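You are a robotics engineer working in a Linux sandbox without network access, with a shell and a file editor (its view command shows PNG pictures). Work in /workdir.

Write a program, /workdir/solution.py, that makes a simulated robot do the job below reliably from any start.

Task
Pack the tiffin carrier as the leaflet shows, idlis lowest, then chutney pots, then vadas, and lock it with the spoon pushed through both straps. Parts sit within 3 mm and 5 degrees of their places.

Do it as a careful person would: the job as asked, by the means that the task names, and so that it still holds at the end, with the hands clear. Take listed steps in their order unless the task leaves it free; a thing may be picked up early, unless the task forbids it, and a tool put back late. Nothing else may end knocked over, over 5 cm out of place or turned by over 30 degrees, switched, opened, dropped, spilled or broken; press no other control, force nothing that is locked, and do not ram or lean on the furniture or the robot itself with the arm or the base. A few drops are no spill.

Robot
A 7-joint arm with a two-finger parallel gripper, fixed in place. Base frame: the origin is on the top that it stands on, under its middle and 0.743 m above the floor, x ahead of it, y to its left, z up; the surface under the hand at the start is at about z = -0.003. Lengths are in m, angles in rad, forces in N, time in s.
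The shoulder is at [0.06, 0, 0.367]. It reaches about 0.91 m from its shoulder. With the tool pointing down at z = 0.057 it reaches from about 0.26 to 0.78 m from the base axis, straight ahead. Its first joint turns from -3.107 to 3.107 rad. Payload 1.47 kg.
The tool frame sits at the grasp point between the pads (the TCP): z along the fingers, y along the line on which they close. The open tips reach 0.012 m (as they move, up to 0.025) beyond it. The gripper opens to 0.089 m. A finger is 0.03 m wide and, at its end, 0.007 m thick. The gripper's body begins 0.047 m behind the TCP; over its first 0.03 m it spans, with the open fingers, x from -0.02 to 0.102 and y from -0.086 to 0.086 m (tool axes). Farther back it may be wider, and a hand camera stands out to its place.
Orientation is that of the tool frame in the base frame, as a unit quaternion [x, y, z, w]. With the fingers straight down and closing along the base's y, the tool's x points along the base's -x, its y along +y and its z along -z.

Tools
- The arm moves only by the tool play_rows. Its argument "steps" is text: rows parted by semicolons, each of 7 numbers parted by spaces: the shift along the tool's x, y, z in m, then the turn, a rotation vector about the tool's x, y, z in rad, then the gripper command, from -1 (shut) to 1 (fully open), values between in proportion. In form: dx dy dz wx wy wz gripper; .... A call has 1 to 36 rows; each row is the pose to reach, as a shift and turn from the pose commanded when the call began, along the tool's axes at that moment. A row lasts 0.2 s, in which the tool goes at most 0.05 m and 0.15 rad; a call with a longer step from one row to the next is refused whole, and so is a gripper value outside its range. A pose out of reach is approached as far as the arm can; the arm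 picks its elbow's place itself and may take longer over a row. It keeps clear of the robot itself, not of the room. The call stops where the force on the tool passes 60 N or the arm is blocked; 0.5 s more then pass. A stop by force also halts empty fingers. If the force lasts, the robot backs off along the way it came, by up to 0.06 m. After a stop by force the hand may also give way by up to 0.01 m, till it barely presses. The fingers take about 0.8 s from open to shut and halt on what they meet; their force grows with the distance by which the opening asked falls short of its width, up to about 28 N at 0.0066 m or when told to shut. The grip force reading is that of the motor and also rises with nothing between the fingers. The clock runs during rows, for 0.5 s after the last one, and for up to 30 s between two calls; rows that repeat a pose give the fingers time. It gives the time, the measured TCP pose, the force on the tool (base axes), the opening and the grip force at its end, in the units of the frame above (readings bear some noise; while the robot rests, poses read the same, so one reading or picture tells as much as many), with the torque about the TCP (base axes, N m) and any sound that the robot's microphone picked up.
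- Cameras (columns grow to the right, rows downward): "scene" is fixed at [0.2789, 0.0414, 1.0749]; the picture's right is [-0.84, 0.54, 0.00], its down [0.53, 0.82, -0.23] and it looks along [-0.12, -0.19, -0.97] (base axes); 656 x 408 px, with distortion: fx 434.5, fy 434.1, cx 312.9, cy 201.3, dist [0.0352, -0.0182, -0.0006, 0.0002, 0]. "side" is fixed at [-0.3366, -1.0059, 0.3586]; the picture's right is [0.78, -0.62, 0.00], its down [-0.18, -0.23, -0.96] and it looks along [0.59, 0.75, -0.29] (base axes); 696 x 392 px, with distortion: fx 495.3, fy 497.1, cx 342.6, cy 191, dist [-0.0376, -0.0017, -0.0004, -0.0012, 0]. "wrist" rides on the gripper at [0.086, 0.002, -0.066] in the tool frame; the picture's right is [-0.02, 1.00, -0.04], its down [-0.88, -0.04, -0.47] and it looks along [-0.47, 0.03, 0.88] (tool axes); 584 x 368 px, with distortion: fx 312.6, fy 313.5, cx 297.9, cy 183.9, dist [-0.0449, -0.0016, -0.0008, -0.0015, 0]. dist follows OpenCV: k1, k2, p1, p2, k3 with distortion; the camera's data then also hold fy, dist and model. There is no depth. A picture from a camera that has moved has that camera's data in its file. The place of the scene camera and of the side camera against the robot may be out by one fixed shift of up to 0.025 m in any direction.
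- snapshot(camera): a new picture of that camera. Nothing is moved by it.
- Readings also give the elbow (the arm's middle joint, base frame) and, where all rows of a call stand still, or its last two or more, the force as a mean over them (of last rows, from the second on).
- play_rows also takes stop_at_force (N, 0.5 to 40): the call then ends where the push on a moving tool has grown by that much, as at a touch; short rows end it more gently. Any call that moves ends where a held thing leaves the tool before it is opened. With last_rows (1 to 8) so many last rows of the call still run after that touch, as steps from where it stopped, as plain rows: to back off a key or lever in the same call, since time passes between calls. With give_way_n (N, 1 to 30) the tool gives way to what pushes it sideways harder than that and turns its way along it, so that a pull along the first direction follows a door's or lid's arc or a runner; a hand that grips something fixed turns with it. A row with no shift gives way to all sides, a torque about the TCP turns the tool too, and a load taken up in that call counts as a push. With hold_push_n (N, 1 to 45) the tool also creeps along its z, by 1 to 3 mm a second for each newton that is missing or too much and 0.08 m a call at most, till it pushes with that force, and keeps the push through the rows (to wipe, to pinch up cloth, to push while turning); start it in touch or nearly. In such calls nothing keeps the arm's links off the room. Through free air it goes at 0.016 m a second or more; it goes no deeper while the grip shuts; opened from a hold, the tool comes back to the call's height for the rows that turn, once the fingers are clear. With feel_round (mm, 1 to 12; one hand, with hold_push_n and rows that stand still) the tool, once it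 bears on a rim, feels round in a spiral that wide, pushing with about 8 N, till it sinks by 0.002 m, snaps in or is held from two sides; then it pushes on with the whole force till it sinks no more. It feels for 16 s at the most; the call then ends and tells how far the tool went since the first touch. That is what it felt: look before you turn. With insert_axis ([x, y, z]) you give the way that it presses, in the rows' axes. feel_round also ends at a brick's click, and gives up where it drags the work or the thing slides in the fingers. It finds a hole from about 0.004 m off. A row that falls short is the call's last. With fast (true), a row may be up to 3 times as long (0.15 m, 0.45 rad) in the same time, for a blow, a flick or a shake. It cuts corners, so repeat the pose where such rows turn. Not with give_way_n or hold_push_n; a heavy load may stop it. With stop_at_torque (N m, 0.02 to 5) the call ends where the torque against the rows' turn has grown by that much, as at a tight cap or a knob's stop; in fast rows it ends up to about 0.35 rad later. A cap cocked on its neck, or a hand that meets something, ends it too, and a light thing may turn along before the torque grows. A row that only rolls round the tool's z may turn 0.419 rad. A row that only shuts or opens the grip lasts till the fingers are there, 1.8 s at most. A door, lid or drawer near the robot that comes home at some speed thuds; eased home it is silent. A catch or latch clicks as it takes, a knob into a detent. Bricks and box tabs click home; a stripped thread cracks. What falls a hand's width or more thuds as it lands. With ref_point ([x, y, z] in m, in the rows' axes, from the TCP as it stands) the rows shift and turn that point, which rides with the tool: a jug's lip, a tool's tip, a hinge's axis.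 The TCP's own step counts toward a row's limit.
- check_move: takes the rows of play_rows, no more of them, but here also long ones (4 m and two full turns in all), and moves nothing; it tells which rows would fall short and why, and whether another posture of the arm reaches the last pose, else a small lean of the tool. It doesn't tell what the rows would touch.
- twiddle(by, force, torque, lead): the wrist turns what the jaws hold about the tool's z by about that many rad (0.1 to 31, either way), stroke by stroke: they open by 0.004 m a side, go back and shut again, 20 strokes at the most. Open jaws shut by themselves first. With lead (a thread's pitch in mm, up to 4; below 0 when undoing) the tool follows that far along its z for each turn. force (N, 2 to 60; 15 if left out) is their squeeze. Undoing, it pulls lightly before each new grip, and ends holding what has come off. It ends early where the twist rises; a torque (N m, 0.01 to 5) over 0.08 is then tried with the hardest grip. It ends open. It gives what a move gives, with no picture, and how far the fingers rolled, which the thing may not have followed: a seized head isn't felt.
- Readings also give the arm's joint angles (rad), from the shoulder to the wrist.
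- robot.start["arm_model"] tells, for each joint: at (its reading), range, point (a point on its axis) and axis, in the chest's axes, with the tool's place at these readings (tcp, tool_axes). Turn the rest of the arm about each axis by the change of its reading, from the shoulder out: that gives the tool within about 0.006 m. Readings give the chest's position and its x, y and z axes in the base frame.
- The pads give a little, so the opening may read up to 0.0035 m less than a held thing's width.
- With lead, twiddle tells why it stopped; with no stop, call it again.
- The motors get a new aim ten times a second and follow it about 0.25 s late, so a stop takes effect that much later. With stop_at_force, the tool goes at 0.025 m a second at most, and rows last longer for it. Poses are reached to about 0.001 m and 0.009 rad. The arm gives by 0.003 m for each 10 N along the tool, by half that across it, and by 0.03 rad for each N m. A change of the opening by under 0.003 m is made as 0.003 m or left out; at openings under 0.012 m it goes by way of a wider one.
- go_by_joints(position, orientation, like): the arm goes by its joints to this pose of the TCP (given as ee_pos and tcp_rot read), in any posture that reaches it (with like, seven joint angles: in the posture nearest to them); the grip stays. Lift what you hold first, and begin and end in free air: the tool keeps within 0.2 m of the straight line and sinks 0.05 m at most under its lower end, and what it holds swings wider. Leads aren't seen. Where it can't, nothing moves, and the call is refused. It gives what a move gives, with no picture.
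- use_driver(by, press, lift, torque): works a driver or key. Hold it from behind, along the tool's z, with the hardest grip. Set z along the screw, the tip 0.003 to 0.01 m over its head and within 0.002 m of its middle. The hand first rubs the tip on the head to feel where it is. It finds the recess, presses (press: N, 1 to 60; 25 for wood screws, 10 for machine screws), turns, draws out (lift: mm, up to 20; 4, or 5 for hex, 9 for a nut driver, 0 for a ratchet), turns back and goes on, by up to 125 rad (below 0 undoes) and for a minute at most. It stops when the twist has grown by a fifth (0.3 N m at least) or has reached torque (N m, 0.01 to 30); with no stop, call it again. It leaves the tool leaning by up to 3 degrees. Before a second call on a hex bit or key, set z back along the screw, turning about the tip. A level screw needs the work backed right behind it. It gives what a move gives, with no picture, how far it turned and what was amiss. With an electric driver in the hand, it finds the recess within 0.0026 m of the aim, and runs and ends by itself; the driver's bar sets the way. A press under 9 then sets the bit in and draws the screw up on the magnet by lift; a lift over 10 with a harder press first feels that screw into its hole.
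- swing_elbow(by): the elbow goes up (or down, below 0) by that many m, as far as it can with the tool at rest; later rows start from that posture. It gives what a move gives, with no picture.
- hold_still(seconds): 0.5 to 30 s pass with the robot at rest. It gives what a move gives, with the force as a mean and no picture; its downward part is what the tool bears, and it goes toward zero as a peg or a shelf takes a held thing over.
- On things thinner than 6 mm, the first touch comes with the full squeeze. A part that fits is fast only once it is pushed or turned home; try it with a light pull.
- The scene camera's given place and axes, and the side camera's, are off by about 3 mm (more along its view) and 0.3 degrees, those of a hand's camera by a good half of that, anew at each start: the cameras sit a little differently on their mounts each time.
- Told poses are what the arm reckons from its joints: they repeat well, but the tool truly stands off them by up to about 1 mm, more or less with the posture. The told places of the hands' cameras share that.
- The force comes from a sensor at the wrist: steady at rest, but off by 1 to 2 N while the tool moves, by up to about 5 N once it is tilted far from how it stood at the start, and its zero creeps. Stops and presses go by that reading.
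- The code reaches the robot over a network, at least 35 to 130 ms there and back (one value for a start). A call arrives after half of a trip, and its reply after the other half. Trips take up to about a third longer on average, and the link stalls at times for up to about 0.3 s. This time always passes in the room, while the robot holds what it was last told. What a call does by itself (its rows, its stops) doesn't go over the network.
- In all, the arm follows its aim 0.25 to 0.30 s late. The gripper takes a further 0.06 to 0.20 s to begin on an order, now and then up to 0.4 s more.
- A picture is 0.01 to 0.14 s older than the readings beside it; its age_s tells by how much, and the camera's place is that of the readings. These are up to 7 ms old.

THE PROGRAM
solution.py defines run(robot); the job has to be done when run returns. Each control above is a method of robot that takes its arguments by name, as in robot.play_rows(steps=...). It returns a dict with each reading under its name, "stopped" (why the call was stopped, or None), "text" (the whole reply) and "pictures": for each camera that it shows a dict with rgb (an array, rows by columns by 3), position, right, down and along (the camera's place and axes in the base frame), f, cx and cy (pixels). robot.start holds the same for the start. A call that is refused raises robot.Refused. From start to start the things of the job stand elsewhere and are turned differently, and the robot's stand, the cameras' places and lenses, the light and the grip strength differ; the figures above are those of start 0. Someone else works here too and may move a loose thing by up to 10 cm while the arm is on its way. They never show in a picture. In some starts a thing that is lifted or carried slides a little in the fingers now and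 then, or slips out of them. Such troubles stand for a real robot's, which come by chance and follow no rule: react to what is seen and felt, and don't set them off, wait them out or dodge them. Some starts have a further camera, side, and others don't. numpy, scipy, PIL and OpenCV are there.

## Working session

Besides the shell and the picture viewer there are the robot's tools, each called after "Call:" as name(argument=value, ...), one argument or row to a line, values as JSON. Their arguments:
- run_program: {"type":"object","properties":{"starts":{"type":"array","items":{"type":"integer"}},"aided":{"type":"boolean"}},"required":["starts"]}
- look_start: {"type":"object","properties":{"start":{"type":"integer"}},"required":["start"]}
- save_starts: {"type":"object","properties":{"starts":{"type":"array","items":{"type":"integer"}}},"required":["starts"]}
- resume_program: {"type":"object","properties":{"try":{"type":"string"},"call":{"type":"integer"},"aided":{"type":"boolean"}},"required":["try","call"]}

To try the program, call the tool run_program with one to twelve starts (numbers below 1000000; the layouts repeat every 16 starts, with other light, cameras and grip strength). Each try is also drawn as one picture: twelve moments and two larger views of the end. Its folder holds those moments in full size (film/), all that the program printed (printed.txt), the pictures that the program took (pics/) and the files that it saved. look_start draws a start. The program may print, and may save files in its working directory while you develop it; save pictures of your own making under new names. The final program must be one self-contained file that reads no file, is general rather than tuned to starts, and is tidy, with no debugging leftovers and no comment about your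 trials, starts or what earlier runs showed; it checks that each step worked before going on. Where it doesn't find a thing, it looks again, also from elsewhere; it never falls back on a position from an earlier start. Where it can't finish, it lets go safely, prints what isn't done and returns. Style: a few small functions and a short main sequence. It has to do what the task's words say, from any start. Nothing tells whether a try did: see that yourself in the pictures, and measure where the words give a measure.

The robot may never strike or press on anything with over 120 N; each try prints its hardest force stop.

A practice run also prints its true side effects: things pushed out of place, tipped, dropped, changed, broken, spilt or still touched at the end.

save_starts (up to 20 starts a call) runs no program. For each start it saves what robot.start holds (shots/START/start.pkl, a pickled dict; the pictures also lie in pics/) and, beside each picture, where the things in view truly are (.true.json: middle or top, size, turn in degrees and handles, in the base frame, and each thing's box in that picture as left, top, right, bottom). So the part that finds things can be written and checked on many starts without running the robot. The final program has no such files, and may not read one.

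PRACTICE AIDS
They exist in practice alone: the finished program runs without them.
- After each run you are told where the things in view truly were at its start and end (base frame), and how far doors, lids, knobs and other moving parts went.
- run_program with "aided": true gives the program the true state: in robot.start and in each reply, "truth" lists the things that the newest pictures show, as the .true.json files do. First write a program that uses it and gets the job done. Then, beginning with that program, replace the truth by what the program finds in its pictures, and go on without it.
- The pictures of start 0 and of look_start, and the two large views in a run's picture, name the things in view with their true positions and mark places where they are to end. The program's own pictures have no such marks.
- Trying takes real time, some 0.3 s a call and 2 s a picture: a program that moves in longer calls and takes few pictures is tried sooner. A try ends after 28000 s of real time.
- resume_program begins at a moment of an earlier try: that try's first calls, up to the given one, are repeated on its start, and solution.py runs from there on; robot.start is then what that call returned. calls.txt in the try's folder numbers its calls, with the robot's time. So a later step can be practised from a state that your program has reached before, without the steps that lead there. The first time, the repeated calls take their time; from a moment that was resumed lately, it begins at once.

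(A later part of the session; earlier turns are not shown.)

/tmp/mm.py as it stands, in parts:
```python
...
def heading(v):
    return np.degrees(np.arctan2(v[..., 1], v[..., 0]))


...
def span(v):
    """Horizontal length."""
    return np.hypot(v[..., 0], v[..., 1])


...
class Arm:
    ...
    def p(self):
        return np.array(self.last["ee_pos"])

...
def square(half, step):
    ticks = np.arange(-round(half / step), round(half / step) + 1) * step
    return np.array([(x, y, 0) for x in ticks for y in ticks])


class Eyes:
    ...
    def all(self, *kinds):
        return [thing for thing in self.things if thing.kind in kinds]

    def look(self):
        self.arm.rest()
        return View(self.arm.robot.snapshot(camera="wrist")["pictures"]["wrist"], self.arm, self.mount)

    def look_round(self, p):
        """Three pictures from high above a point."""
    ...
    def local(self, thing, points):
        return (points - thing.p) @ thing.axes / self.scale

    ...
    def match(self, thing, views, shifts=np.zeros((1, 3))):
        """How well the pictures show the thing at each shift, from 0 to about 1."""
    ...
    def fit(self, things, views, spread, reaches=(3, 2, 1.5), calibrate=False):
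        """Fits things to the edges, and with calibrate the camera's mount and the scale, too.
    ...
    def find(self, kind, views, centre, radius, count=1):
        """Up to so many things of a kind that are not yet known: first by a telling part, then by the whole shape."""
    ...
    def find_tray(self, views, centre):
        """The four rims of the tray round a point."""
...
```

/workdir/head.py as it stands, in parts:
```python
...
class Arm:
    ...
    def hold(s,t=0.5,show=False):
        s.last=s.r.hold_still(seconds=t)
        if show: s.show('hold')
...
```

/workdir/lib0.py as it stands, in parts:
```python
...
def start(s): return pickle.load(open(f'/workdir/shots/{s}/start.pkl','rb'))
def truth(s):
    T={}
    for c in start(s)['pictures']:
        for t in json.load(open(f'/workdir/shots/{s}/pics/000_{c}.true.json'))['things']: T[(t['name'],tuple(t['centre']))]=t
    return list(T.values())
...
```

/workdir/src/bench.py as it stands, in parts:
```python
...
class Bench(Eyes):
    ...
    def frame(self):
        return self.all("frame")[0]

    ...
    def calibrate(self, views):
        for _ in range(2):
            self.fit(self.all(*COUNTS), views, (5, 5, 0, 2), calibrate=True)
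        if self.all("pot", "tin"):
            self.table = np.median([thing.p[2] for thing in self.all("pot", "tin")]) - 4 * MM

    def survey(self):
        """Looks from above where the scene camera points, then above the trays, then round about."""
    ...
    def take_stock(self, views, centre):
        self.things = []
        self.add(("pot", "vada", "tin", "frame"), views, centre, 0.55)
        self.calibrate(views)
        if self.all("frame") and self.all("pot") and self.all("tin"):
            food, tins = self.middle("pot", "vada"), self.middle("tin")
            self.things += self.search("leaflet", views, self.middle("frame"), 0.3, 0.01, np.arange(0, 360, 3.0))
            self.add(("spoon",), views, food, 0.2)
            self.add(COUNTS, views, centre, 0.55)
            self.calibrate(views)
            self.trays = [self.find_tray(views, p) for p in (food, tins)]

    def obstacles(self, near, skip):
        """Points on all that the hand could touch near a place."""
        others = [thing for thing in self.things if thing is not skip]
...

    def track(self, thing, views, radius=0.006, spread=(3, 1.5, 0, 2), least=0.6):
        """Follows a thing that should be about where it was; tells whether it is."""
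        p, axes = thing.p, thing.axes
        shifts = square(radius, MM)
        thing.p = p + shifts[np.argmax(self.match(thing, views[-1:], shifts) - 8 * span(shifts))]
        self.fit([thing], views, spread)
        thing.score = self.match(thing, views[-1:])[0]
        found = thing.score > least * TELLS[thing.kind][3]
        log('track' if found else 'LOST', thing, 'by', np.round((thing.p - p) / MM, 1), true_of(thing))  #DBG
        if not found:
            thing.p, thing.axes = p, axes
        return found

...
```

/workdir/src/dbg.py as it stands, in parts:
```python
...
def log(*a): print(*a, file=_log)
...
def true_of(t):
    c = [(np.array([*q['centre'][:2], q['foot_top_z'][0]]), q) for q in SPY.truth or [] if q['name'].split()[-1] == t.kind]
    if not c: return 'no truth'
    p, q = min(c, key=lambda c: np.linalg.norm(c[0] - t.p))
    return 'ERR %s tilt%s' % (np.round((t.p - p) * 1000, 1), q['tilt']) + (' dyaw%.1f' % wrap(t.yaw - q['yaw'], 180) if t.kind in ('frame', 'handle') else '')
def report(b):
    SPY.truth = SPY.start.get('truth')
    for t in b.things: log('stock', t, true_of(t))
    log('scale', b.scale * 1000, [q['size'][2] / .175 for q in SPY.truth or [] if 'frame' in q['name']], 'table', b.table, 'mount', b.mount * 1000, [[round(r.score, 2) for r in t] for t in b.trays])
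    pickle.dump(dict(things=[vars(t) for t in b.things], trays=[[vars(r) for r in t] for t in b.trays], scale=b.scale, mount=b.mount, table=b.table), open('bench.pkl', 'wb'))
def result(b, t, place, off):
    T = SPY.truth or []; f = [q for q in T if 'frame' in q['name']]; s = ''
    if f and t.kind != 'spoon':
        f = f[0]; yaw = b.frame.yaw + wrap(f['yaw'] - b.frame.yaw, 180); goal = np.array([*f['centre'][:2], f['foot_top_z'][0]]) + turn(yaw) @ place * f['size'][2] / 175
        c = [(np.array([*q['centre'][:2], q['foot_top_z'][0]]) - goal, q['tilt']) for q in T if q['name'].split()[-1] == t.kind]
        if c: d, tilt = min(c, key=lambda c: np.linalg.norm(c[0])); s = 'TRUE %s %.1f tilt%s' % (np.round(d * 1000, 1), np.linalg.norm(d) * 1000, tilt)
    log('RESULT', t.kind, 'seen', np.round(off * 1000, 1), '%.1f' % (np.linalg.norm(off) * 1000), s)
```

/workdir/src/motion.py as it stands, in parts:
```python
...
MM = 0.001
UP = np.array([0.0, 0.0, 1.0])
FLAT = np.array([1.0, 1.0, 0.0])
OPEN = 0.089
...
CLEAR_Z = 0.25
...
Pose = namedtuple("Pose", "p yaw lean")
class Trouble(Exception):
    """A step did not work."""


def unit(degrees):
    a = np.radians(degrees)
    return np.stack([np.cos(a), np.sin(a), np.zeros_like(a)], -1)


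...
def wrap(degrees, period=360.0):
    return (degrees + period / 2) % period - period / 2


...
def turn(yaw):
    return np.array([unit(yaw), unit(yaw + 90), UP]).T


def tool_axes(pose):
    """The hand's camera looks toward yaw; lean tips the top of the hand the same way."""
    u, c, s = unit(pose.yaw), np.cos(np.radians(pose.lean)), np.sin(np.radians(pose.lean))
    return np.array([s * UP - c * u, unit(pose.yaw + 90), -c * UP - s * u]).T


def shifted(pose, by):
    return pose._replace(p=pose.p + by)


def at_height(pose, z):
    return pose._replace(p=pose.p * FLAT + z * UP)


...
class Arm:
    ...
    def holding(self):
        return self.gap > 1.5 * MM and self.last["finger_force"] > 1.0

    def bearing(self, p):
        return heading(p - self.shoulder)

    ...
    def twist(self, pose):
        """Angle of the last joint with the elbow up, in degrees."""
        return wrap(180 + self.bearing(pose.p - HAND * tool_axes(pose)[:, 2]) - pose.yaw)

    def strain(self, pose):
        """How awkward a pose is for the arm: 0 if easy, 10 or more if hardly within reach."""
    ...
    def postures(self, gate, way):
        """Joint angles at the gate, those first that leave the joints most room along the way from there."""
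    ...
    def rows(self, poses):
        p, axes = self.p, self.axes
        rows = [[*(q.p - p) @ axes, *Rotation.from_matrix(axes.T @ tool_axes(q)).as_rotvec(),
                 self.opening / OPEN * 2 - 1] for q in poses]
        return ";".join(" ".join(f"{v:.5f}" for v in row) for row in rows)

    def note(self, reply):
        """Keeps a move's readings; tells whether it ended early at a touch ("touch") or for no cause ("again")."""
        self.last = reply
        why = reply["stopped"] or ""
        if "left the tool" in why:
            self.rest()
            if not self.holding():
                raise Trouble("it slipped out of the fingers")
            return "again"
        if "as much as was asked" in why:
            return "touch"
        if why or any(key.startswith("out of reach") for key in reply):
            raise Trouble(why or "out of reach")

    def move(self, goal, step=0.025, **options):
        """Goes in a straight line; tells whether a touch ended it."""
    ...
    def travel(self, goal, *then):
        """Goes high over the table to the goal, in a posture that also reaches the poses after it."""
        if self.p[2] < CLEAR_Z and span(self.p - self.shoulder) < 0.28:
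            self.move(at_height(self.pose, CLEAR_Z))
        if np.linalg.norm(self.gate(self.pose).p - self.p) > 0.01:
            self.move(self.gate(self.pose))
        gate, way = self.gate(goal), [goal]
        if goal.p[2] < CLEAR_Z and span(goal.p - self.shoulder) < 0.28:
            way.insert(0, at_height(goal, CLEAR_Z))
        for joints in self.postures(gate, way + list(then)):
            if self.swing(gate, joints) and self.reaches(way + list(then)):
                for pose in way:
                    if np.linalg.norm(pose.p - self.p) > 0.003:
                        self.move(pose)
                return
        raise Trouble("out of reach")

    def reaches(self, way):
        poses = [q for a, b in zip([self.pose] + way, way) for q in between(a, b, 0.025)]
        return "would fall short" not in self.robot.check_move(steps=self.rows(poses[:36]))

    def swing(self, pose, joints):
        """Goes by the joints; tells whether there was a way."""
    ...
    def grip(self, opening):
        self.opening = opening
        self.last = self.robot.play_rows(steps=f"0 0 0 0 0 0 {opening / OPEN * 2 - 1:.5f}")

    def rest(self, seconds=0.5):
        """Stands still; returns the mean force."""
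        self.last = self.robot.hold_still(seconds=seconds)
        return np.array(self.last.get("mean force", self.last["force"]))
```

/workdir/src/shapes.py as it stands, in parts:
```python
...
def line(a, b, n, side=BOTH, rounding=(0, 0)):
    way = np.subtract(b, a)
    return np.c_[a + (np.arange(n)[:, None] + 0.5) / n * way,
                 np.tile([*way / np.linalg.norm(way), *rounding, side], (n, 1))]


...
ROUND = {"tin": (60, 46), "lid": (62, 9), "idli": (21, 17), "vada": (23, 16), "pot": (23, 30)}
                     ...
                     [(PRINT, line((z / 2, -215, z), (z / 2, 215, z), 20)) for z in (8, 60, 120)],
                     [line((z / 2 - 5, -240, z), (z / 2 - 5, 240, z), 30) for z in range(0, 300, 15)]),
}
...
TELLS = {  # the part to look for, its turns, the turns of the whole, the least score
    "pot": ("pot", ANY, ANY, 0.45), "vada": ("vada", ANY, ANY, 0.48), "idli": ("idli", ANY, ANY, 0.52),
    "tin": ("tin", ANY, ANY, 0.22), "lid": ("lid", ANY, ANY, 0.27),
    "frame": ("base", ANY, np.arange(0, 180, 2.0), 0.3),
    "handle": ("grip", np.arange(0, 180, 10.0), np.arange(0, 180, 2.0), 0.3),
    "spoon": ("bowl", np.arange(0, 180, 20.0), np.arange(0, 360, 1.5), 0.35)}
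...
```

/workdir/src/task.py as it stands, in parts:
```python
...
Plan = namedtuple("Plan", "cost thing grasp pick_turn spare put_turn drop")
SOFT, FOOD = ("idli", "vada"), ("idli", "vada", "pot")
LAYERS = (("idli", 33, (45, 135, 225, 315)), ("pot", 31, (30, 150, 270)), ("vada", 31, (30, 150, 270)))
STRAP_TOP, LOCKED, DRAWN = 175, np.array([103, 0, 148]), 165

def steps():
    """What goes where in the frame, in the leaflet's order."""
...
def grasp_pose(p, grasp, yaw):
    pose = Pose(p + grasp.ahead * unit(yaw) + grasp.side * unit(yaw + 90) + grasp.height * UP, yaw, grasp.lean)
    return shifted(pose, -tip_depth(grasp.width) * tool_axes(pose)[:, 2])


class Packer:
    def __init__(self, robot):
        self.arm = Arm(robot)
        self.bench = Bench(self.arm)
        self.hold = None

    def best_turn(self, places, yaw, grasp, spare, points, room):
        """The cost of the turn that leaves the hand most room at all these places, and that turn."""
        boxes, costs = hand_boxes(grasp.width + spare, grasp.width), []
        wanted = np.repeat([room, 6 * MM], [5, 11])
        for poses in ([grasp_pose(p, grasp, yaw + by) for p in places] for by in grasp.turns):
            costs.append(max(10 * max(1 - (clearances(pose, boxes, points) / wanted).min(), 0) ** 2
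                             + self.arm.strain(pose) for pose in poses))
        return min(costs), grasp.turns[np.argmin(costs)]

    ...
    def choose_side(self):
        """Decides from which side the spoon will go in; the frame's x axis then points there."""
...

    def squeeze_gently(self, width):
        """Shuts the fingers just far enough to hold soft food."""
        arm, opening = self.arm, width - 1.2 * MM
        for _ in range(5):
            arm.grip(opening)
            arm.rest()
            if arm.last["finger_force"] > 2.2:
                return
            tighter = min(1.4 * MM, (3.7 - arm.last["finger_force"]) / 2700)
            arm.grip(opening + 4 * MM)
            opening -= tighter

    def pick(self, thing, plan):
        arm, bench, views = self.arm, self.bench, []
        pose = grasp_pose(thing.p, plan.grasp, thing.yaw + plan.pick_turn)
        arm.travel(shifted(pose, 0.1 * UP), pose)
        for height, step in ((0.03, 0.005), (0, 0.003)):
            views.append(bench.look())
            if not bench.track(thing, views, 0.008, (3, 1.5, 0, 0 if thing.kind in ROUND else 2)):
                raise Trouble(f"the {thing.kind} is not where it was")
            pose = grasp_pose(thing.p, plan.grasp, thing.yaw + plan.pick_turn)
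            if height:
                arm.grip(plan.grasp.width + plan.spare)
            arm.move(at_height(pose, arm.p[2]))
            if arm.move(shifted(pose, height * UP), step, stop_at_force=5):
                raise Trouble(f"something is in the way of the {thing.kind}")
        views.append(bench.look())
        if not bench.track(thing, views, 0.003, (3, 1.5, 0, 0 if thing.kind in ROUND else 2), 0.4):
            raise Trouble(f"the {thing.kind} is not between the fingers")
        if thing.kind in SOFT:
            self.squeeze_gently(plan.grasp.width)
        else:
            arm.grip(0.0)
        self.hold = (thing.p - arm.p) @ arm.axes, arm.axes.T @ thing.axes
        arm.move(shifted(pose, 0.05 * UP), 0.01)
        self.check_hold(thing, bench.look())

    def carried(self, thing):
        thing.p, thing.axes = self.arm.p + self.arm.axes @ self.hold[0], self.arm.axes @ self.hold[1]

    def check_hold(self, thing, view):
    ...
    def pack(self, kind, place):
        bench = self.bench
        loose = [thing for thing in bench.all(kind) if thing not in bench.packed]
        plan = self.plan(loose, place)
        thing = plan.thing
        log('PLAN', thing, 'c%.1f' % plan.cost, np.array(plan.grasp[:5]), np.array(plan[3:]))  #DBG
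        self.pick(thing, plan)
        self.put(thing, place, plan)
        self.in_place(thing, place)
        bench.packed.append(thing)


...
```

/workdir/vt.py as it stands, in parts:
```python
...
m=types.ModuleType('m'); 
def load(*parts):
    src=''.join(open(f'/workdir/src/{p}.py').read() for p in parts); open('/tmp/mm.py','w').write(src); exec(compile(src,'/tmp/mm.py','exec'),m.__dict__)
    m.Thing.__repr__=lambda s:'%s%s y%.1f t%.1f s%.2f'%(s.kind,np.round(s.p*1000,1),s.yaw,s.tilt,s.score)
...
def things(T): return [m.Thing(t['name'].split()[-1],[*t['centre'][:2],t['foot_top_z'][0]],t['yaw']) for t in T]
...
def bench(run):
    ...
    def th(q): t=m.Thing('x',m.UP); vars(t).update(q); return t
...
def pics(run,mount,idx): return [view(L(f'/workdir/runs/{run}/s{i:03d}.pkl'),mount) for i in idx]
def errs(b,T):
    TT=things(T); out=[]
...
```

View /tmp/a.png

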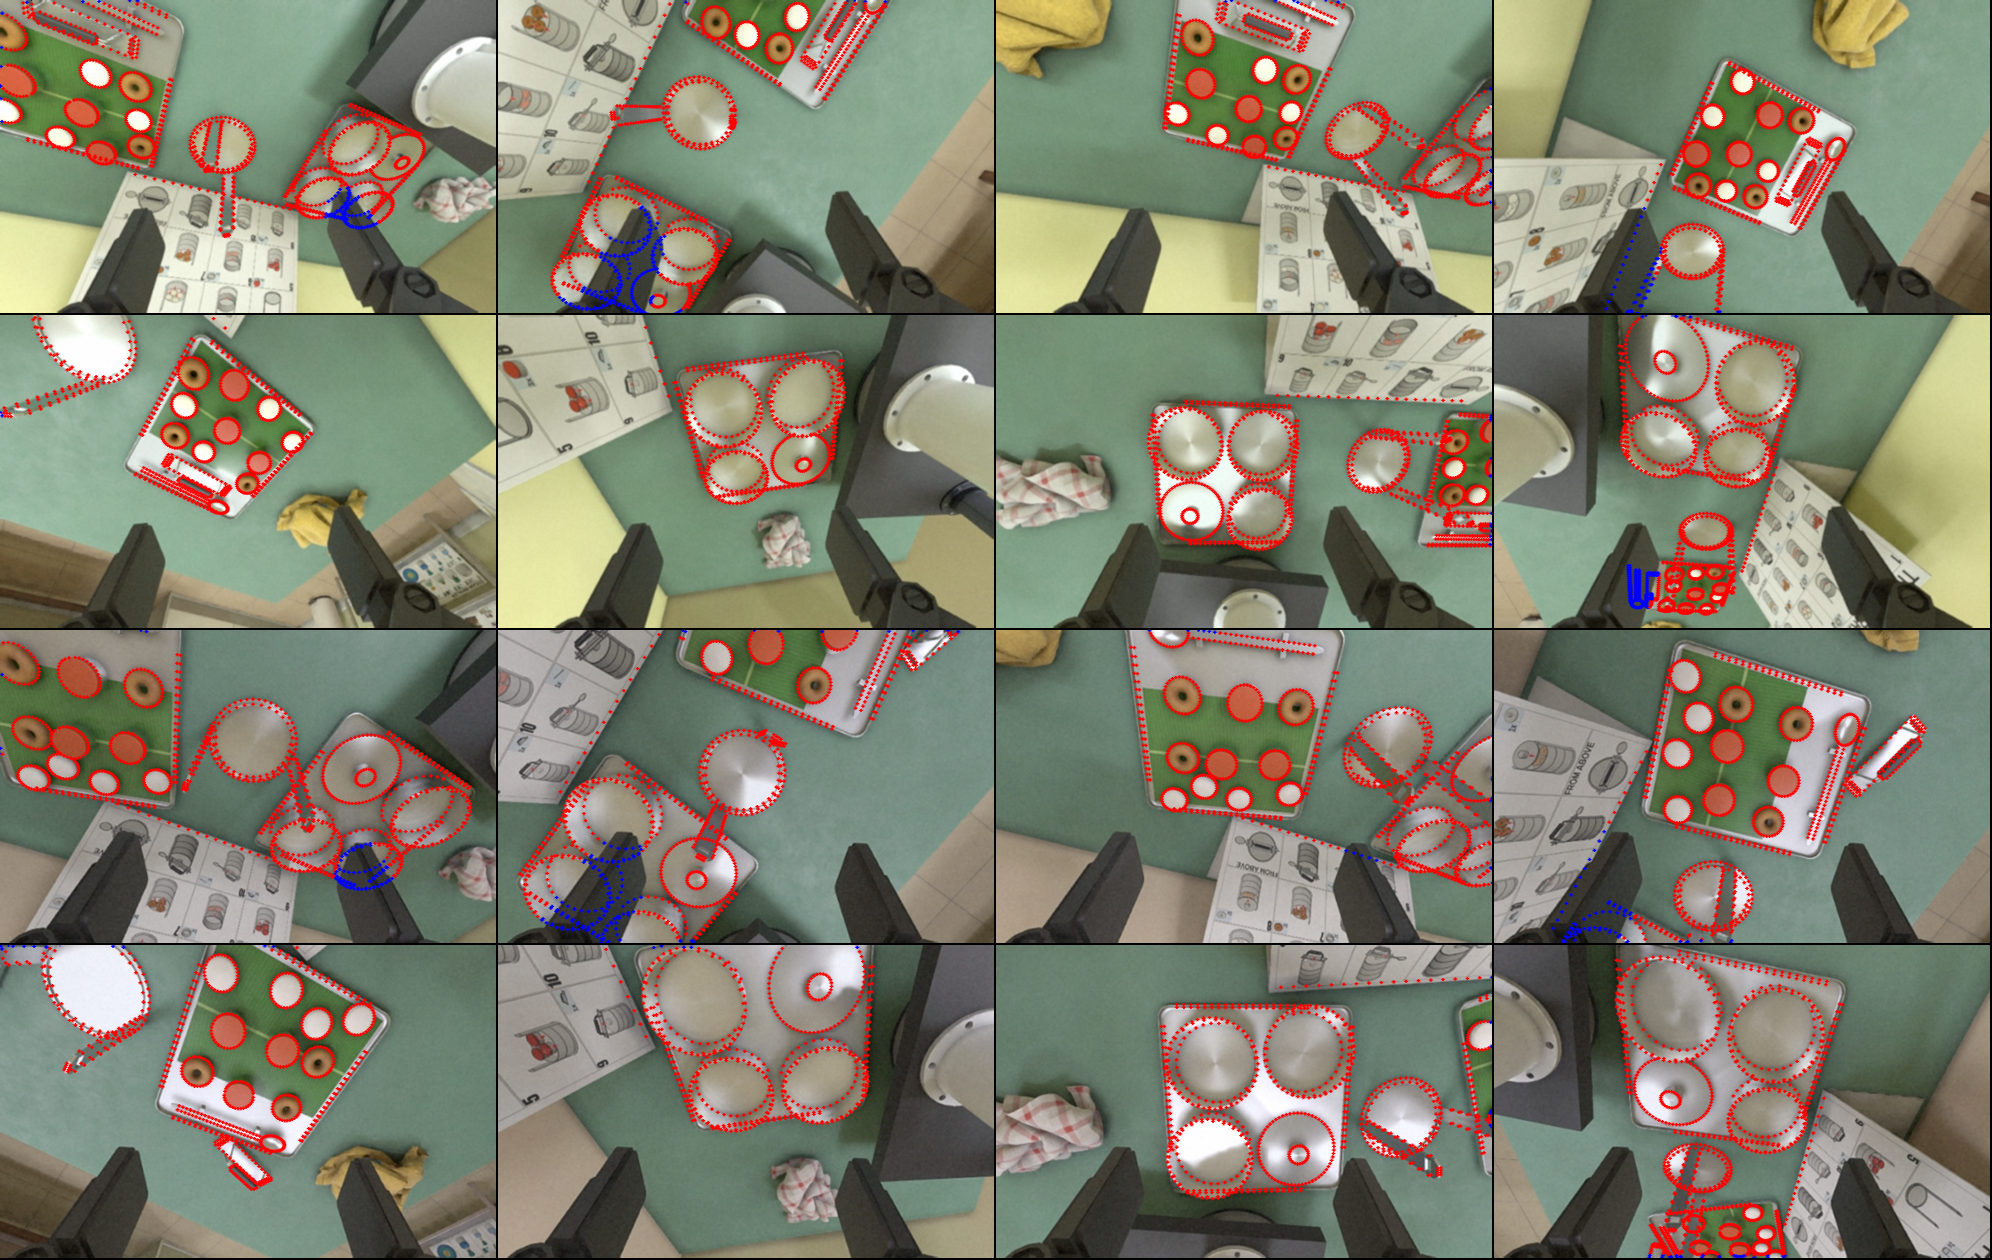

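```bash
cd /workdir && cat > /tmp/t.py <<'E'
import sys; sys.path.insert(0,'/workdir')
from vt import *
for run in ['016_start13','016_start2','017_start3']:
    b=bench(run); T=truth(int(run.split('start')[1])); TT=things(T); V=pics(run,b.mount,range(9))
    for t in b.all(*m.COUNTS):
        if t.kind!='spoon': t.p[2]=min((q for q in TT if q.kind==t.kind),key=lambda q:m.span(q.p-t.p)).p[2]
    for i in range(3): b.fit(b.all(*m.COUNTS),V,(5,0,0,2),calibrate=True)
    print(run,errs(b,T),b.mount*1000)
    if '13' in run:
        for v in V: print(v.tcp*1000, m.heading(v.tool[:,1])-90, np.degrees(np.arctan2(v.tool[2,0],-v.tool[2,2])))
        for t in b.all('tin','lid','frame','pot'): print(t,(t.p-min((q for q in TT if q.kind==t.kind),key=lambda q:m.span(q.p-t.p)).p)*1000)
E
python3 /tmp/t.py
```

```text
016_start13 pot 0.68 1.4/-0.0; vada 0.71 1.9/-0.0; tin 0.31 3.8/-0.0; frame 0.37 1.5/-0.0; lid 0.40 3.8/+0.0; handle 0.49 1.2/-0.0; spoon 0.38; idli 0.73 1.5/-0.0 | sc0.998 tb-2.4 [ 3.45 -0.15  2.71  3.06 -4.48  1.22]
[414.3 -75.7 329.9] 77.4981808598794 -0.33978419705963525
[427.5 -17.4 329.9] -182.65466367791066 19.920316212093848
[420.1  42.5 330.1] -82.61985167170997 0.1617531232334095
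[659.6  86.4 330.2] -266.3518203352478 0.0
[655.6 146.7 330. ] -166.13224792511056 20.068257473863174
[631.7 201.  330.5] -66.33119862223344 0.0
[ 209.8 -236.2  330.1] 34.694337317157746 -0.1094385174023601
[ 258.6 -201.8  329.8] -225.63836768524934 20.121196126294553
[ 294.4 -153.3  330.1] -125.38439319407712 0.05254491338918406
pot[797.9 127.6  -4. ] y-0.0 t0.0 s0.76 [ 0.93 -0.45 -0.  ]
pot[566.9 136.9  -4. ] y-0.0 t0.0 s0.74 [ 0.87 -1.09 -0.  ]
pot[608.5 179.9  -4. ] y-0.0 t0.0 s0.68 [ 0.5  -1.14 -0.  ]
tin[214.7 -99.3  -4. ] y-0.0 t0.0 s0.34 [ 0.71 -2.34  0.  ]
tin[ 328.6 -205.8   -4. ] y-0.0 t0.0 s0.33 [ 0.56 -3.78 -0.  ]
tin[ 227.6 -296.5   -4. ] y0.0 t0.0 s0.31 [-0.4  -3.55  0.  ]
frame[408.2 -24.5  -8. ] y94.9 t0.0 s0.37 [ 0.22 -1.47 -0.  ]
lid[ 121.  -209.3   -4. ] y-0.0 t0.0 s0.40 [-1.96 -3.31  0.  ]
016_start2 pot 0.74 1.5/-0.0; vada 0.65 1.1/-0.0; tin 0.37 1.8/-0.0; frame 0.42 0.9/-0.0; lid 0.42 0.9/-0.0; handle 0.55 1.9/+0.0; spoon 0.47; idli 0.74 1.4/+0.0 | sc1.001 tb-1.0 [ 1.6   0.34 -0.54  2.5   0.24  0.92]
017_start3 pot 0.78 1.1/+0.0; vada 0.73 1.4/+0.0; tin 0.38 1.8/-0.0; frame 0.39 0.5/-0.0; lid 0.31 0.7/-0.0; handle 0.46 0.8/-0.0; spoon 0.43; idli 0.65 0.8/+0.0 | sc1.002 tb-0.8 [-0.79 -0.44  2.49 -1.55  1.52  2.32]
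```

```bash
cd /workdir && python3 - <<'E'
p='src/motion.py'; s=open(p).read()
s=s.replace('''        p, axes = self.p, self.axes
        rows = [[*(q.p - p) @ axes, *Rotation.from_matrix(axes.T @ tool_axes(q)).as_rotvec(),
                 self.opening / OPEN * 2 - 1] for q in poses]
        return ";".join(" ".join(f"{v:.5f}" for v in row) for row in rows)
''','''        shifts = (np.array([pose.p for pose in poses]) - self.p) @ self.axes
        turns = Rotation.from_matrix([self.axes.T @ tool_axes(pose) for pose in poses]).as_rotvec()
        rows = np.c_[shifts, turns * (abs(turns).max() > 0.006), np.full(len(poses), self.opening / OPEN * 2 - 1)]
        return ";".join(" ".join(f"{v:.5f}" for v in row) for row in rows)
''')
s=s.replace('''        for joints in self.postures(gate, way + list(then)):
            if self.swing(gate, joints) and self.reaches(way + list(then)):
                for pose in way:
                    if np.linalg.norm(pose.p - self.p) > 0.003:
                        self.move(pose)
                return
        raise Trouble("out of reach")
''','''        ahead = way + list(then)
        if not any(self.swing(gate, joints) and self.reaches(ahead) for joints in self.postures(gate, ahead)):
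            self.circle(gate)
            if not self.reaches(ahead):
                raise Trouble("out of reach")
        for pose in way:
            if np.linalg.norm(pose.p - self.p) > 0.003:
                self.move(pose)

    def circle(self, goal):
        """Goes round the shoulder by rows, without winding the last joint past its stop."""
        here = self.pose
        bearings, radii = self.bearing(np.array([here.p, goal.p])), span(np.array([here.p, goal.p]) - self.shoulder)
        sweep = wrap(bearings[1] - bearings[0])
        spin = sweep + self.twist(here) - self.twist(goal)
        spin += wrap(goal.yaw - here.yaw - spin)
        for k in np.arange(1, 7) / 6:
            p = self.shoulder + (radii[0] + k * (radii[1] - radii[0])) * unit(bearings[0] + k * sweep)
            pose = Pose(p, here.yaw + k * spin, here.lean + k * (goal.lean - here.lean))
            self.move(at_height(pose, goal.p[2]))
''')
open(p,'w').write(s)

p='src/shapes.py'; s=open(p).read()
s=s.replace('''[line((z / 2 - 5, -240, z), (z / 2 - 5, 240, z), 30) for z in range(0, 300, 15)]),''','''[line((z / 2 - 5, -240, z), (z / 2 - 5, 240, z), 30) for z in range(0, 300, 15)] +
                     [line((120, -600, z), (120, 600, z), 40) for z in range(0, 600, 30)]),''')
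open(p,'w').write(s)

p='src/bench.py'; s=open(p).read()
a=s.index('    def track(self'); 
s=s[:a]+'''    def ground(self, p):
        """Height of the tray's floor or of the table under a point."""
        on_tray = any(all(self.local(rim, p)[0] < 0 for rim in rims) for rims in self.trays)
        return self.table + TRAY_FLOOR * on_tray

    def settle(self, thing):
        """Takes the known height of the ground for a thing that stands on it."""
        if abs(thing.p[2] - self.ground(thing.p)) < 3 * MM:
            thing.p = thing.p * FLAT + self.ground(thing.p) * UP

    def track(self, thing, views, radius, least, rise=0.2, tilt=0):
        """Follows a thing that should be about where it was; tells whether it is."""
        p, axes = thing.p, thing.axes
        shifts = square(radius, MM)
        thing.p = p + shifts[np.argmax(self.match(thing, views[-1:], shifts) - 8 * span(shifts))]
        self.fit([thing], views, (3, rise, tilt, 0 if thing.kind in ROUND else 2))
        thing.score = self.match(thing, views[-1:])[0]
        found = thing.score > least * TELLS[thing.kind][3]
        log('track' if found else 'LOST', thing, 'by', np.round((thing.p - p) / MM, 1), true_of(thing))  #DBG
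        if not found:
            thing.p, thing.axes = p, axes
        return found

    def track_carrier(self, views):
        """Follows the frame with all that is in it."""
        p, axes = self.frame.p, self.frame.axes
        found = self.track(self.frame, views, 0.006, 0.5)
        self.carry_along(p, axes)
        for top in [thing for thing in self.packed if thing.kind in ("tin", "lid")][-1:]:
            found |= self.track(top, views, 0.002, 0.9)
        return found

    def carry_along(self, p, axes):
        for thing in self.packed:
            thing.p = self.frame.p + self.frame.axes @ ((thing.p - p) @ axes)
            thing.axes = self.frame.axes @ axes.T @ thing.axes

    def target(self, kind, place):
        """Where a thing's foot is to end; it goes part of the way with the tin below."""
        tins = [thing for thing in self.packed if thing.kind == "tin" and self.local(self.frame, thing.p)[2] < place[2] - 3]
        play = (tins[-1].p - self.frame.p) * FLAT if tins and kind in ROUND else 0
        return self.place(self.frame, place) + (0.6 if kind in FOOD else 0.3) * play

    def find_again(self, thing, spots):
        """Looks round above each spot till the thing is found."""
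        p, axes = thing.p, thing.axes
        levels = [self.table + 2 * MM] + [tin.p[2] + 6 * self.scale for tin in self.packed if tin.kind == "tin"][-1:]
        self.things.remove(thing)
        try:
            for spot in spots:
                views = self.look_round(spot)
                found = [t for z in levels for t in self.find(thing.kind, views, spot * FLAT + z * UP, 0.22)]
                log('find_again', found)  #DBG
                if found:
                    break
            else:
                raise Lost(f"the {thing.kind} is not to be found")
        finally:
            self.things.append(thing)
        vars(thing).update(vars(max(found, key=lambda t: t.score)))
        self.settle(thing)
        if thing.kind == "frame":
            self.carry_along(p, axes)
'''
s=s.replace('''            self.trays = [self.find_tray(views, p) for p in (food, tins)]
''','''            self.trays = [self.find_tray(views, p) for p in (food, tins)]
            for thing in self.things:
                self.settle(thing)
''')
s=s.replace("- 4 * MM\n","- TRAY_FLOOR\n").replace('''STAND = ''','''SOFT, FOOD = ("idli", "vada"), ("idli", "vada", "pot")
TRAY_FLOOR = 4 * MM
STAND = ''',1)
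open(p,'w').write(s)

p='src/motion.py'; s=open(p).read()
s=s.replace('''    """A step did not work."""
''','''    """A step did not work."""


class Lost(Trouble):
    """A thing is not where it was."""
''')
s=s.replace('raise Trouble("it slipped out of the fingers")','raise Lost("it slipped out of the fingers")')
open(p,'w').write(s)

p='src/task.py'; s=open(p).read()
s=s.replace('''SOFT, FOOD = ("idli", "vada"), ("idli", "vada", "pot")\n''','')
s=s.replace('''        self.hold = None

    def best_turn''','''        self.hold, self.tried, self.failed = None, None, []

    def best_turn''')
s=s.replace('''                             + self.arm.strain(pose) for pose in poses))''','''                             + self.arm.strain(pose) + 8 * sum(alike(pose, other) for other in self.failed) for pose in poses))''')
s=s.replace('''class Packer:''','''def alike(a, b):
    return np.linalg.norm(a.p - b.p) < 0.03 and abs(wrap(a.yaw - b.yaw)) < 20 and abs(a.lean - b.lean) < 10


class Packer:''')
a=s.index('    def squeeze_gently')
s=s[:a]+'''    def squeeze_gently(self, width):
        """Shuts the fingers just far enough to hold soft food."""
        arm, opening = self.arm, width - 0.8 * MM
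        for _ in range(8):
            arm.grip(opening)
            arm.rest()
            force = arm.last["finger_force"]
            if 2.2 < force < 5.5:
                return
            tighter = min(1.2 * MM, (3.7 - force) / 2700) if arm.gap < opening + 3 * MM else 0
            arm.grip(opening + 4 * MM)
            opening -= tighter
        raise Lost("nothing is between the fingers")

    def pick(self, thing, plan):
        arm, bench, views = self.arm, self.bench, []
        self.tried = pose = grasp_pose(thing.p, plan.grasp, thing.yaw + plan.pick_turn)
        arm.travel(shifted(pose, 0.1 * UP), pose)
        for height, step, least in ((0.03, 0.005, 0.95), (0, 0.003, 0.75)):
            views.append(bench.look())
            if not bench.track(thing, views, 0.012, least):
                raise Lost(f"the {thing.kind} is not where it was")
            pose = grasp_pose(thing.p, plan.grasp, thing.yaw + plan.pick_turn)
            if height:
                arm.grip(plan.grasp.width + plan.spare)
            arm.move(at_height(pose, arm.p[2]))
            if arm.move(shifted(pose, height * UP), step, stop_at_force=4) and arm.p[2] > pose.p[2] + 2 * MM:
                raise Trouble(f"something is in the way of the {thing.kind}")
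        if thing.kind in SOFT:
            self.squeeze_gently(plan.grasp.width)
        else:
            arm.grip(0.0)
        if not bench.track(thing, [bench.look()], 0.004, 0.4) or not arm.holding() or abs(arm.gap - plan.grasp.width) > 0.006:
            raise Lost(f"the {thing.kind} is not between the fingers")
        self.note_hold(thing)
        self.origin = pose
        if thing.kind == "spoon":
            self.draw_out(thing)
        arm.move(shifted(arm.pose, 0.05 * UP), 0.01)

    def draw_out(self, spoon):
        """Lifts the spoon off its rests and draws its tip from under the robot's stand."""
        self.arm.keep_off = 0.38
        self.arm.move(shifted(self.arm.pose, 0.016 * UP), 0.004)
        tip, along, by = self.bench.place(spoon, TIP), spoon.axes[:, 0], 0.0
        while by < 0.1 and np.all(abs(tip + by * along)[:2] < STAND[:, :2].max(0) + 0.015):
            by += 0.005
        self.arm.move(shifted(self.arm.pose, by * along), 0.01)

    def note_hold(self, thing):
        self.hold = (thing.p - self.arm.p) @ self.arm.axes, self.arm.axes.T @ thing.axes

    def carried(self, thing):
        thing.p, thing.axes = self.arm.p + self.arm.axes @ self.hold[0], self.arm.axes @ self.hold[1]

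    def check_hold(self, thing, view):
        """Measures how the thing sits in the fingers."""
        self.carried(thing)
        if not self.arm.holding():
            raise Lost(f"the {thing.kind} slipped out of the fingers")
        before = thing.p
        if not self.bench.track(thing, [view], 0.008, 0.5) or span(thing.p - before) > 2 * MM:
            log('SLID')  #DBG
            self.bench.track(thing, [view], 0.008, 0.4, rise=3, tilt=0 if thing.kind in FOOD else 3)
        self.note_hold(thing)

    def aim(self, thing, place):
        """The pose of the hand that brings the held thing to its place."""
        self.carried(thing)
        pose = self.arm.pose
        spin = 0 if thing.kind in ROUND else wrap(self.bench.frame.yaw - thing.yaw, 180)
        return Pose(self.bench.target(thing.kind, place) + turn(spin) @ (pose.p - thing.p), pose.yaw + spin, pose.lean)

    def bring(self, thing, place, plan, height):
        """Carries the thing to a height over its place, and looks at both."""
        arm, bench = self.arm, self.bench
        for _ in range(3):
            self.tried = grasp_pose(bench.target(thing.kind, place), plan.grasp, bench.frame.yaw + plan.put_turn)
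            back = DRAWN * bench.scale * bench.frame.axes[:, 0] * (thing.kind == "spoon")
            arm.travel(*[shifted(self.tried, by) for by in (height * UP, height * UP + back, back, 0)])
            view = bench.look()
            self.check_hold(thing, view)
            if bench.track_carrier([view]):
                return view
            bench.find_again(bench.frame, [bench.frame.p])
        raise Trouble("the frame is not to be seen")

    def put(self, thing, place, plan):
        arm, bench = self.arm, self.bench
        over = (STRAP_TOP - place[2]) * bench.scale
        views = [self.bring(thing, place, plan, over + 0.03)]
        goal = self.aim(thing, place)
        arm.move(at_height(goal, arm.p[2]))
        if arm.move(shifted(goal, (over + 0.005 if thing.kind == "handle" else plan.drop + 0.012) * UP), 0.01, stop_at_force=4):
            raise Trouble(f"the {thing.kind} does not go in")
        views.append(bench.look())
        self.check_hold(thing, views[-1])
        bench.track_carrier(views)
        goal = self.aim(thing, place)
        arm.move(at_height(goal, arm.p[2]))
        if thing.kind in FOOD:
            arm.move(shifted(goal, (plan.drop + 0.5 * MM) * UP), 0.002, stop_at_force=3)
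        else:
            arm.move(shifted(goal, -0.005 * UP), 0.001, stop_at_force=3)
            log('seat', (arm.p[2] - goal.p[2]) / MM)  #DBG
            if arm.p[2] > goal.p[2] + 0.003:
                raise Trouble(f"the {thing.kind} does not seat")
        self.let_go(thing)

    def thread(self, spoon, place, plan):
        arm, bench = self.arm, self.bench
        self.bring(spoon, place, plan, 0.085)
        save_state(self)  #DBG
        x, y = bench.frame.axes.T[:2]
        arm.move(self.aim(spoon, place + [146, 0, 85]))
        arm.move(self.aim(spoon, place + [146, 0, 24]), 0.005)
        self.check_hold(spoon, bench.look())
        arm.move(self.aim(spoon, place + [146, 0, 24]), 0.005)
        f0 = arm.rest(); m0 = np.array(arm.last["moment"])
        for k in range(16):
            arm.move(shifted(arm.pose, -MM * UP))
            f = arm.rest(); dm = (arm.last["moment"] - m0) @ y
            self.carried(spoon)
            log('feel %.1f dM %.3f dF %.2f' % (bench.local(bench.frame, spoon.p)[2] - 148, dm, (f - f0)[2]))
            if dm > 0.1:
                break
        dz = bench.local(bench.frame, spoon.p)[2] - 148 - 16 + 1
        arm.move(self.aim(spoon, place + [146, 0, 24 + dz]))
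        arm.move(self.aim(spoon, place + [DRAWN, 0, 24 + dz]))
        arm.move(self.aim(spoon, place + [DRAWN, 0, dz]))
        f0 = arm.rest()
        for back in (152, 147, 140, 90, 25, 20, 15, 8, 0):
            arm.move(self.aim(spoon, place + [back, 0, dz]), 0.003, stop_at_force=3)
            f = (arm.rest() - f0) @ bench.frame.axes
            log('push', back, np.round(f, 2), np.round((arm.last["moment"] - m0) @ bench.frame.axes, 2))
            if f[0] > 1.5:
                raise RuntimeError('blocked')
        arm.keep_off = 0.28
        self.let_go(spoon)

    def let_go(self, thing):
        if self.hold:
            self.carried(thing)
        self.hold = None
        self.arm.grip(min(self.arm.gap + (0.005 if thing.kind in FOOD else 0.012), OPEN))
        self.arm.rest()
        self.arm.move(shifted(self.arm.pose, 0.03 * UP), 0.01)
        self.arm.move(at_height(self.arm.pose, max(CLEAR_Z, self.arm.p[2] + 0.03)))
        self.arm.grip(OPEN)

    def in_place(self, thing, place):
        bench, view = self.bench, self.bench.look()
        thing.p[2], thing.axes = bench.target(thing.kind, place)[2], turn(thing.yaw)
        bench.track_carrier([view])
        if not bench.track(thing, [view], 0.008, 0.6):
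            raise Lost(f"the {thing.kind} is not where it was put")
        off = thing.p - bench.target(thing.kind, place)
        result(bench, thing, place, off)  #DBG
        return True or np.linalg.norm(off) < 2.5 * MM

    def recover(self, thing, trouble):
        """Brings back what is still held, clears the hand and finds the thing again."""
        arm, bench = self.arm, self.bench
        print(f"Starting over with the {thing.kind}: {trouble}")
        log('TROUBLE', trouble)  #DBG
        spots = [arm.p, thing.p, bench.frame.p]
        if not isinstance(trouble, Lost):
            self.failed.append(self.tried)
        if self.hold and arm.holding():
            arm.travel(shifted(self.origin, 0.05 * UP), self.origin)
            arm.move(self.origin, 0.002, stop_at_force=3)
            spots.insert(0, arm.p)
        self.let_go(thing)
        arm.keep_off = 0.28
        bench.find_again(thing, spots)

    def pack(self, kind, place):
        bench = self.bench
        choice = [thing for thing in bench.all(kind) if thing not in bench.packed]
        for _ in range(5):
            plan = self.plan(choice, place)
            thing = plan.thing
            log('PLAN', thing, 'c%.1f' % plan.cost, np.array(plan.grasp[:5]), np.array(plan[3:]))  #DBG
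            try:
                self.pick(thing, plan)
                (self.thread if kind == "spoon" else self.put)(thing, place, plan)
                if self.in_place(thing, place):
                    bench.packed.append(thing)
                    return
            except Trouble as trouble:
                self.recover(thing, trouble)
            if span(thing.p - bench.frame.p) < 0.07:
                choice = [thing]
        raise Trouble(f"the {kind} does not get into place")


def run(robot):
    packer = Packer(robot)
    packer.bench.survey()
    report(packer.bench)  #DBG
    packer.choose_side()
    for kind, place in steps():
        packer.pack(kind, place)
'''
s=s.replace('''STRAP_TOP, LOCKED, DRAWN = 175, np.array([103, 0, 148]), 165''','''STRAP_TOP, LOCKED, DRAWN, TIP = 175, np.array([103, 0, 148]), 165, np.array([-189, 0, 13])''')
open(p,'w').write(s)

p='src/dbg.py'; s=open(p).read()
s+='''def save_state(k):
    b = k.bench; log('STATE', SPY.k)
    pickle.dump(dict(things=[vars(t) for t in b.things], trays=[[vars(r) for r in t] for t in b.trays], scale=b.scale, mount=b.mount, table=b.table, packed=[b.things.index(t) for t in b.packed], hold=k.hold, model=SPY.start.get('arm_model')), open('state%d.pkl' % SPY.k, 'wb'))
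'''
open(p,'w').write(s)
E
sed -i "s/            log('PLAN', thing/            save_state(self)  #DBG\n            log('PLAN', thing/" src/task.py
./mk task.py dbg.py && echo ok
```

```text
ok
```

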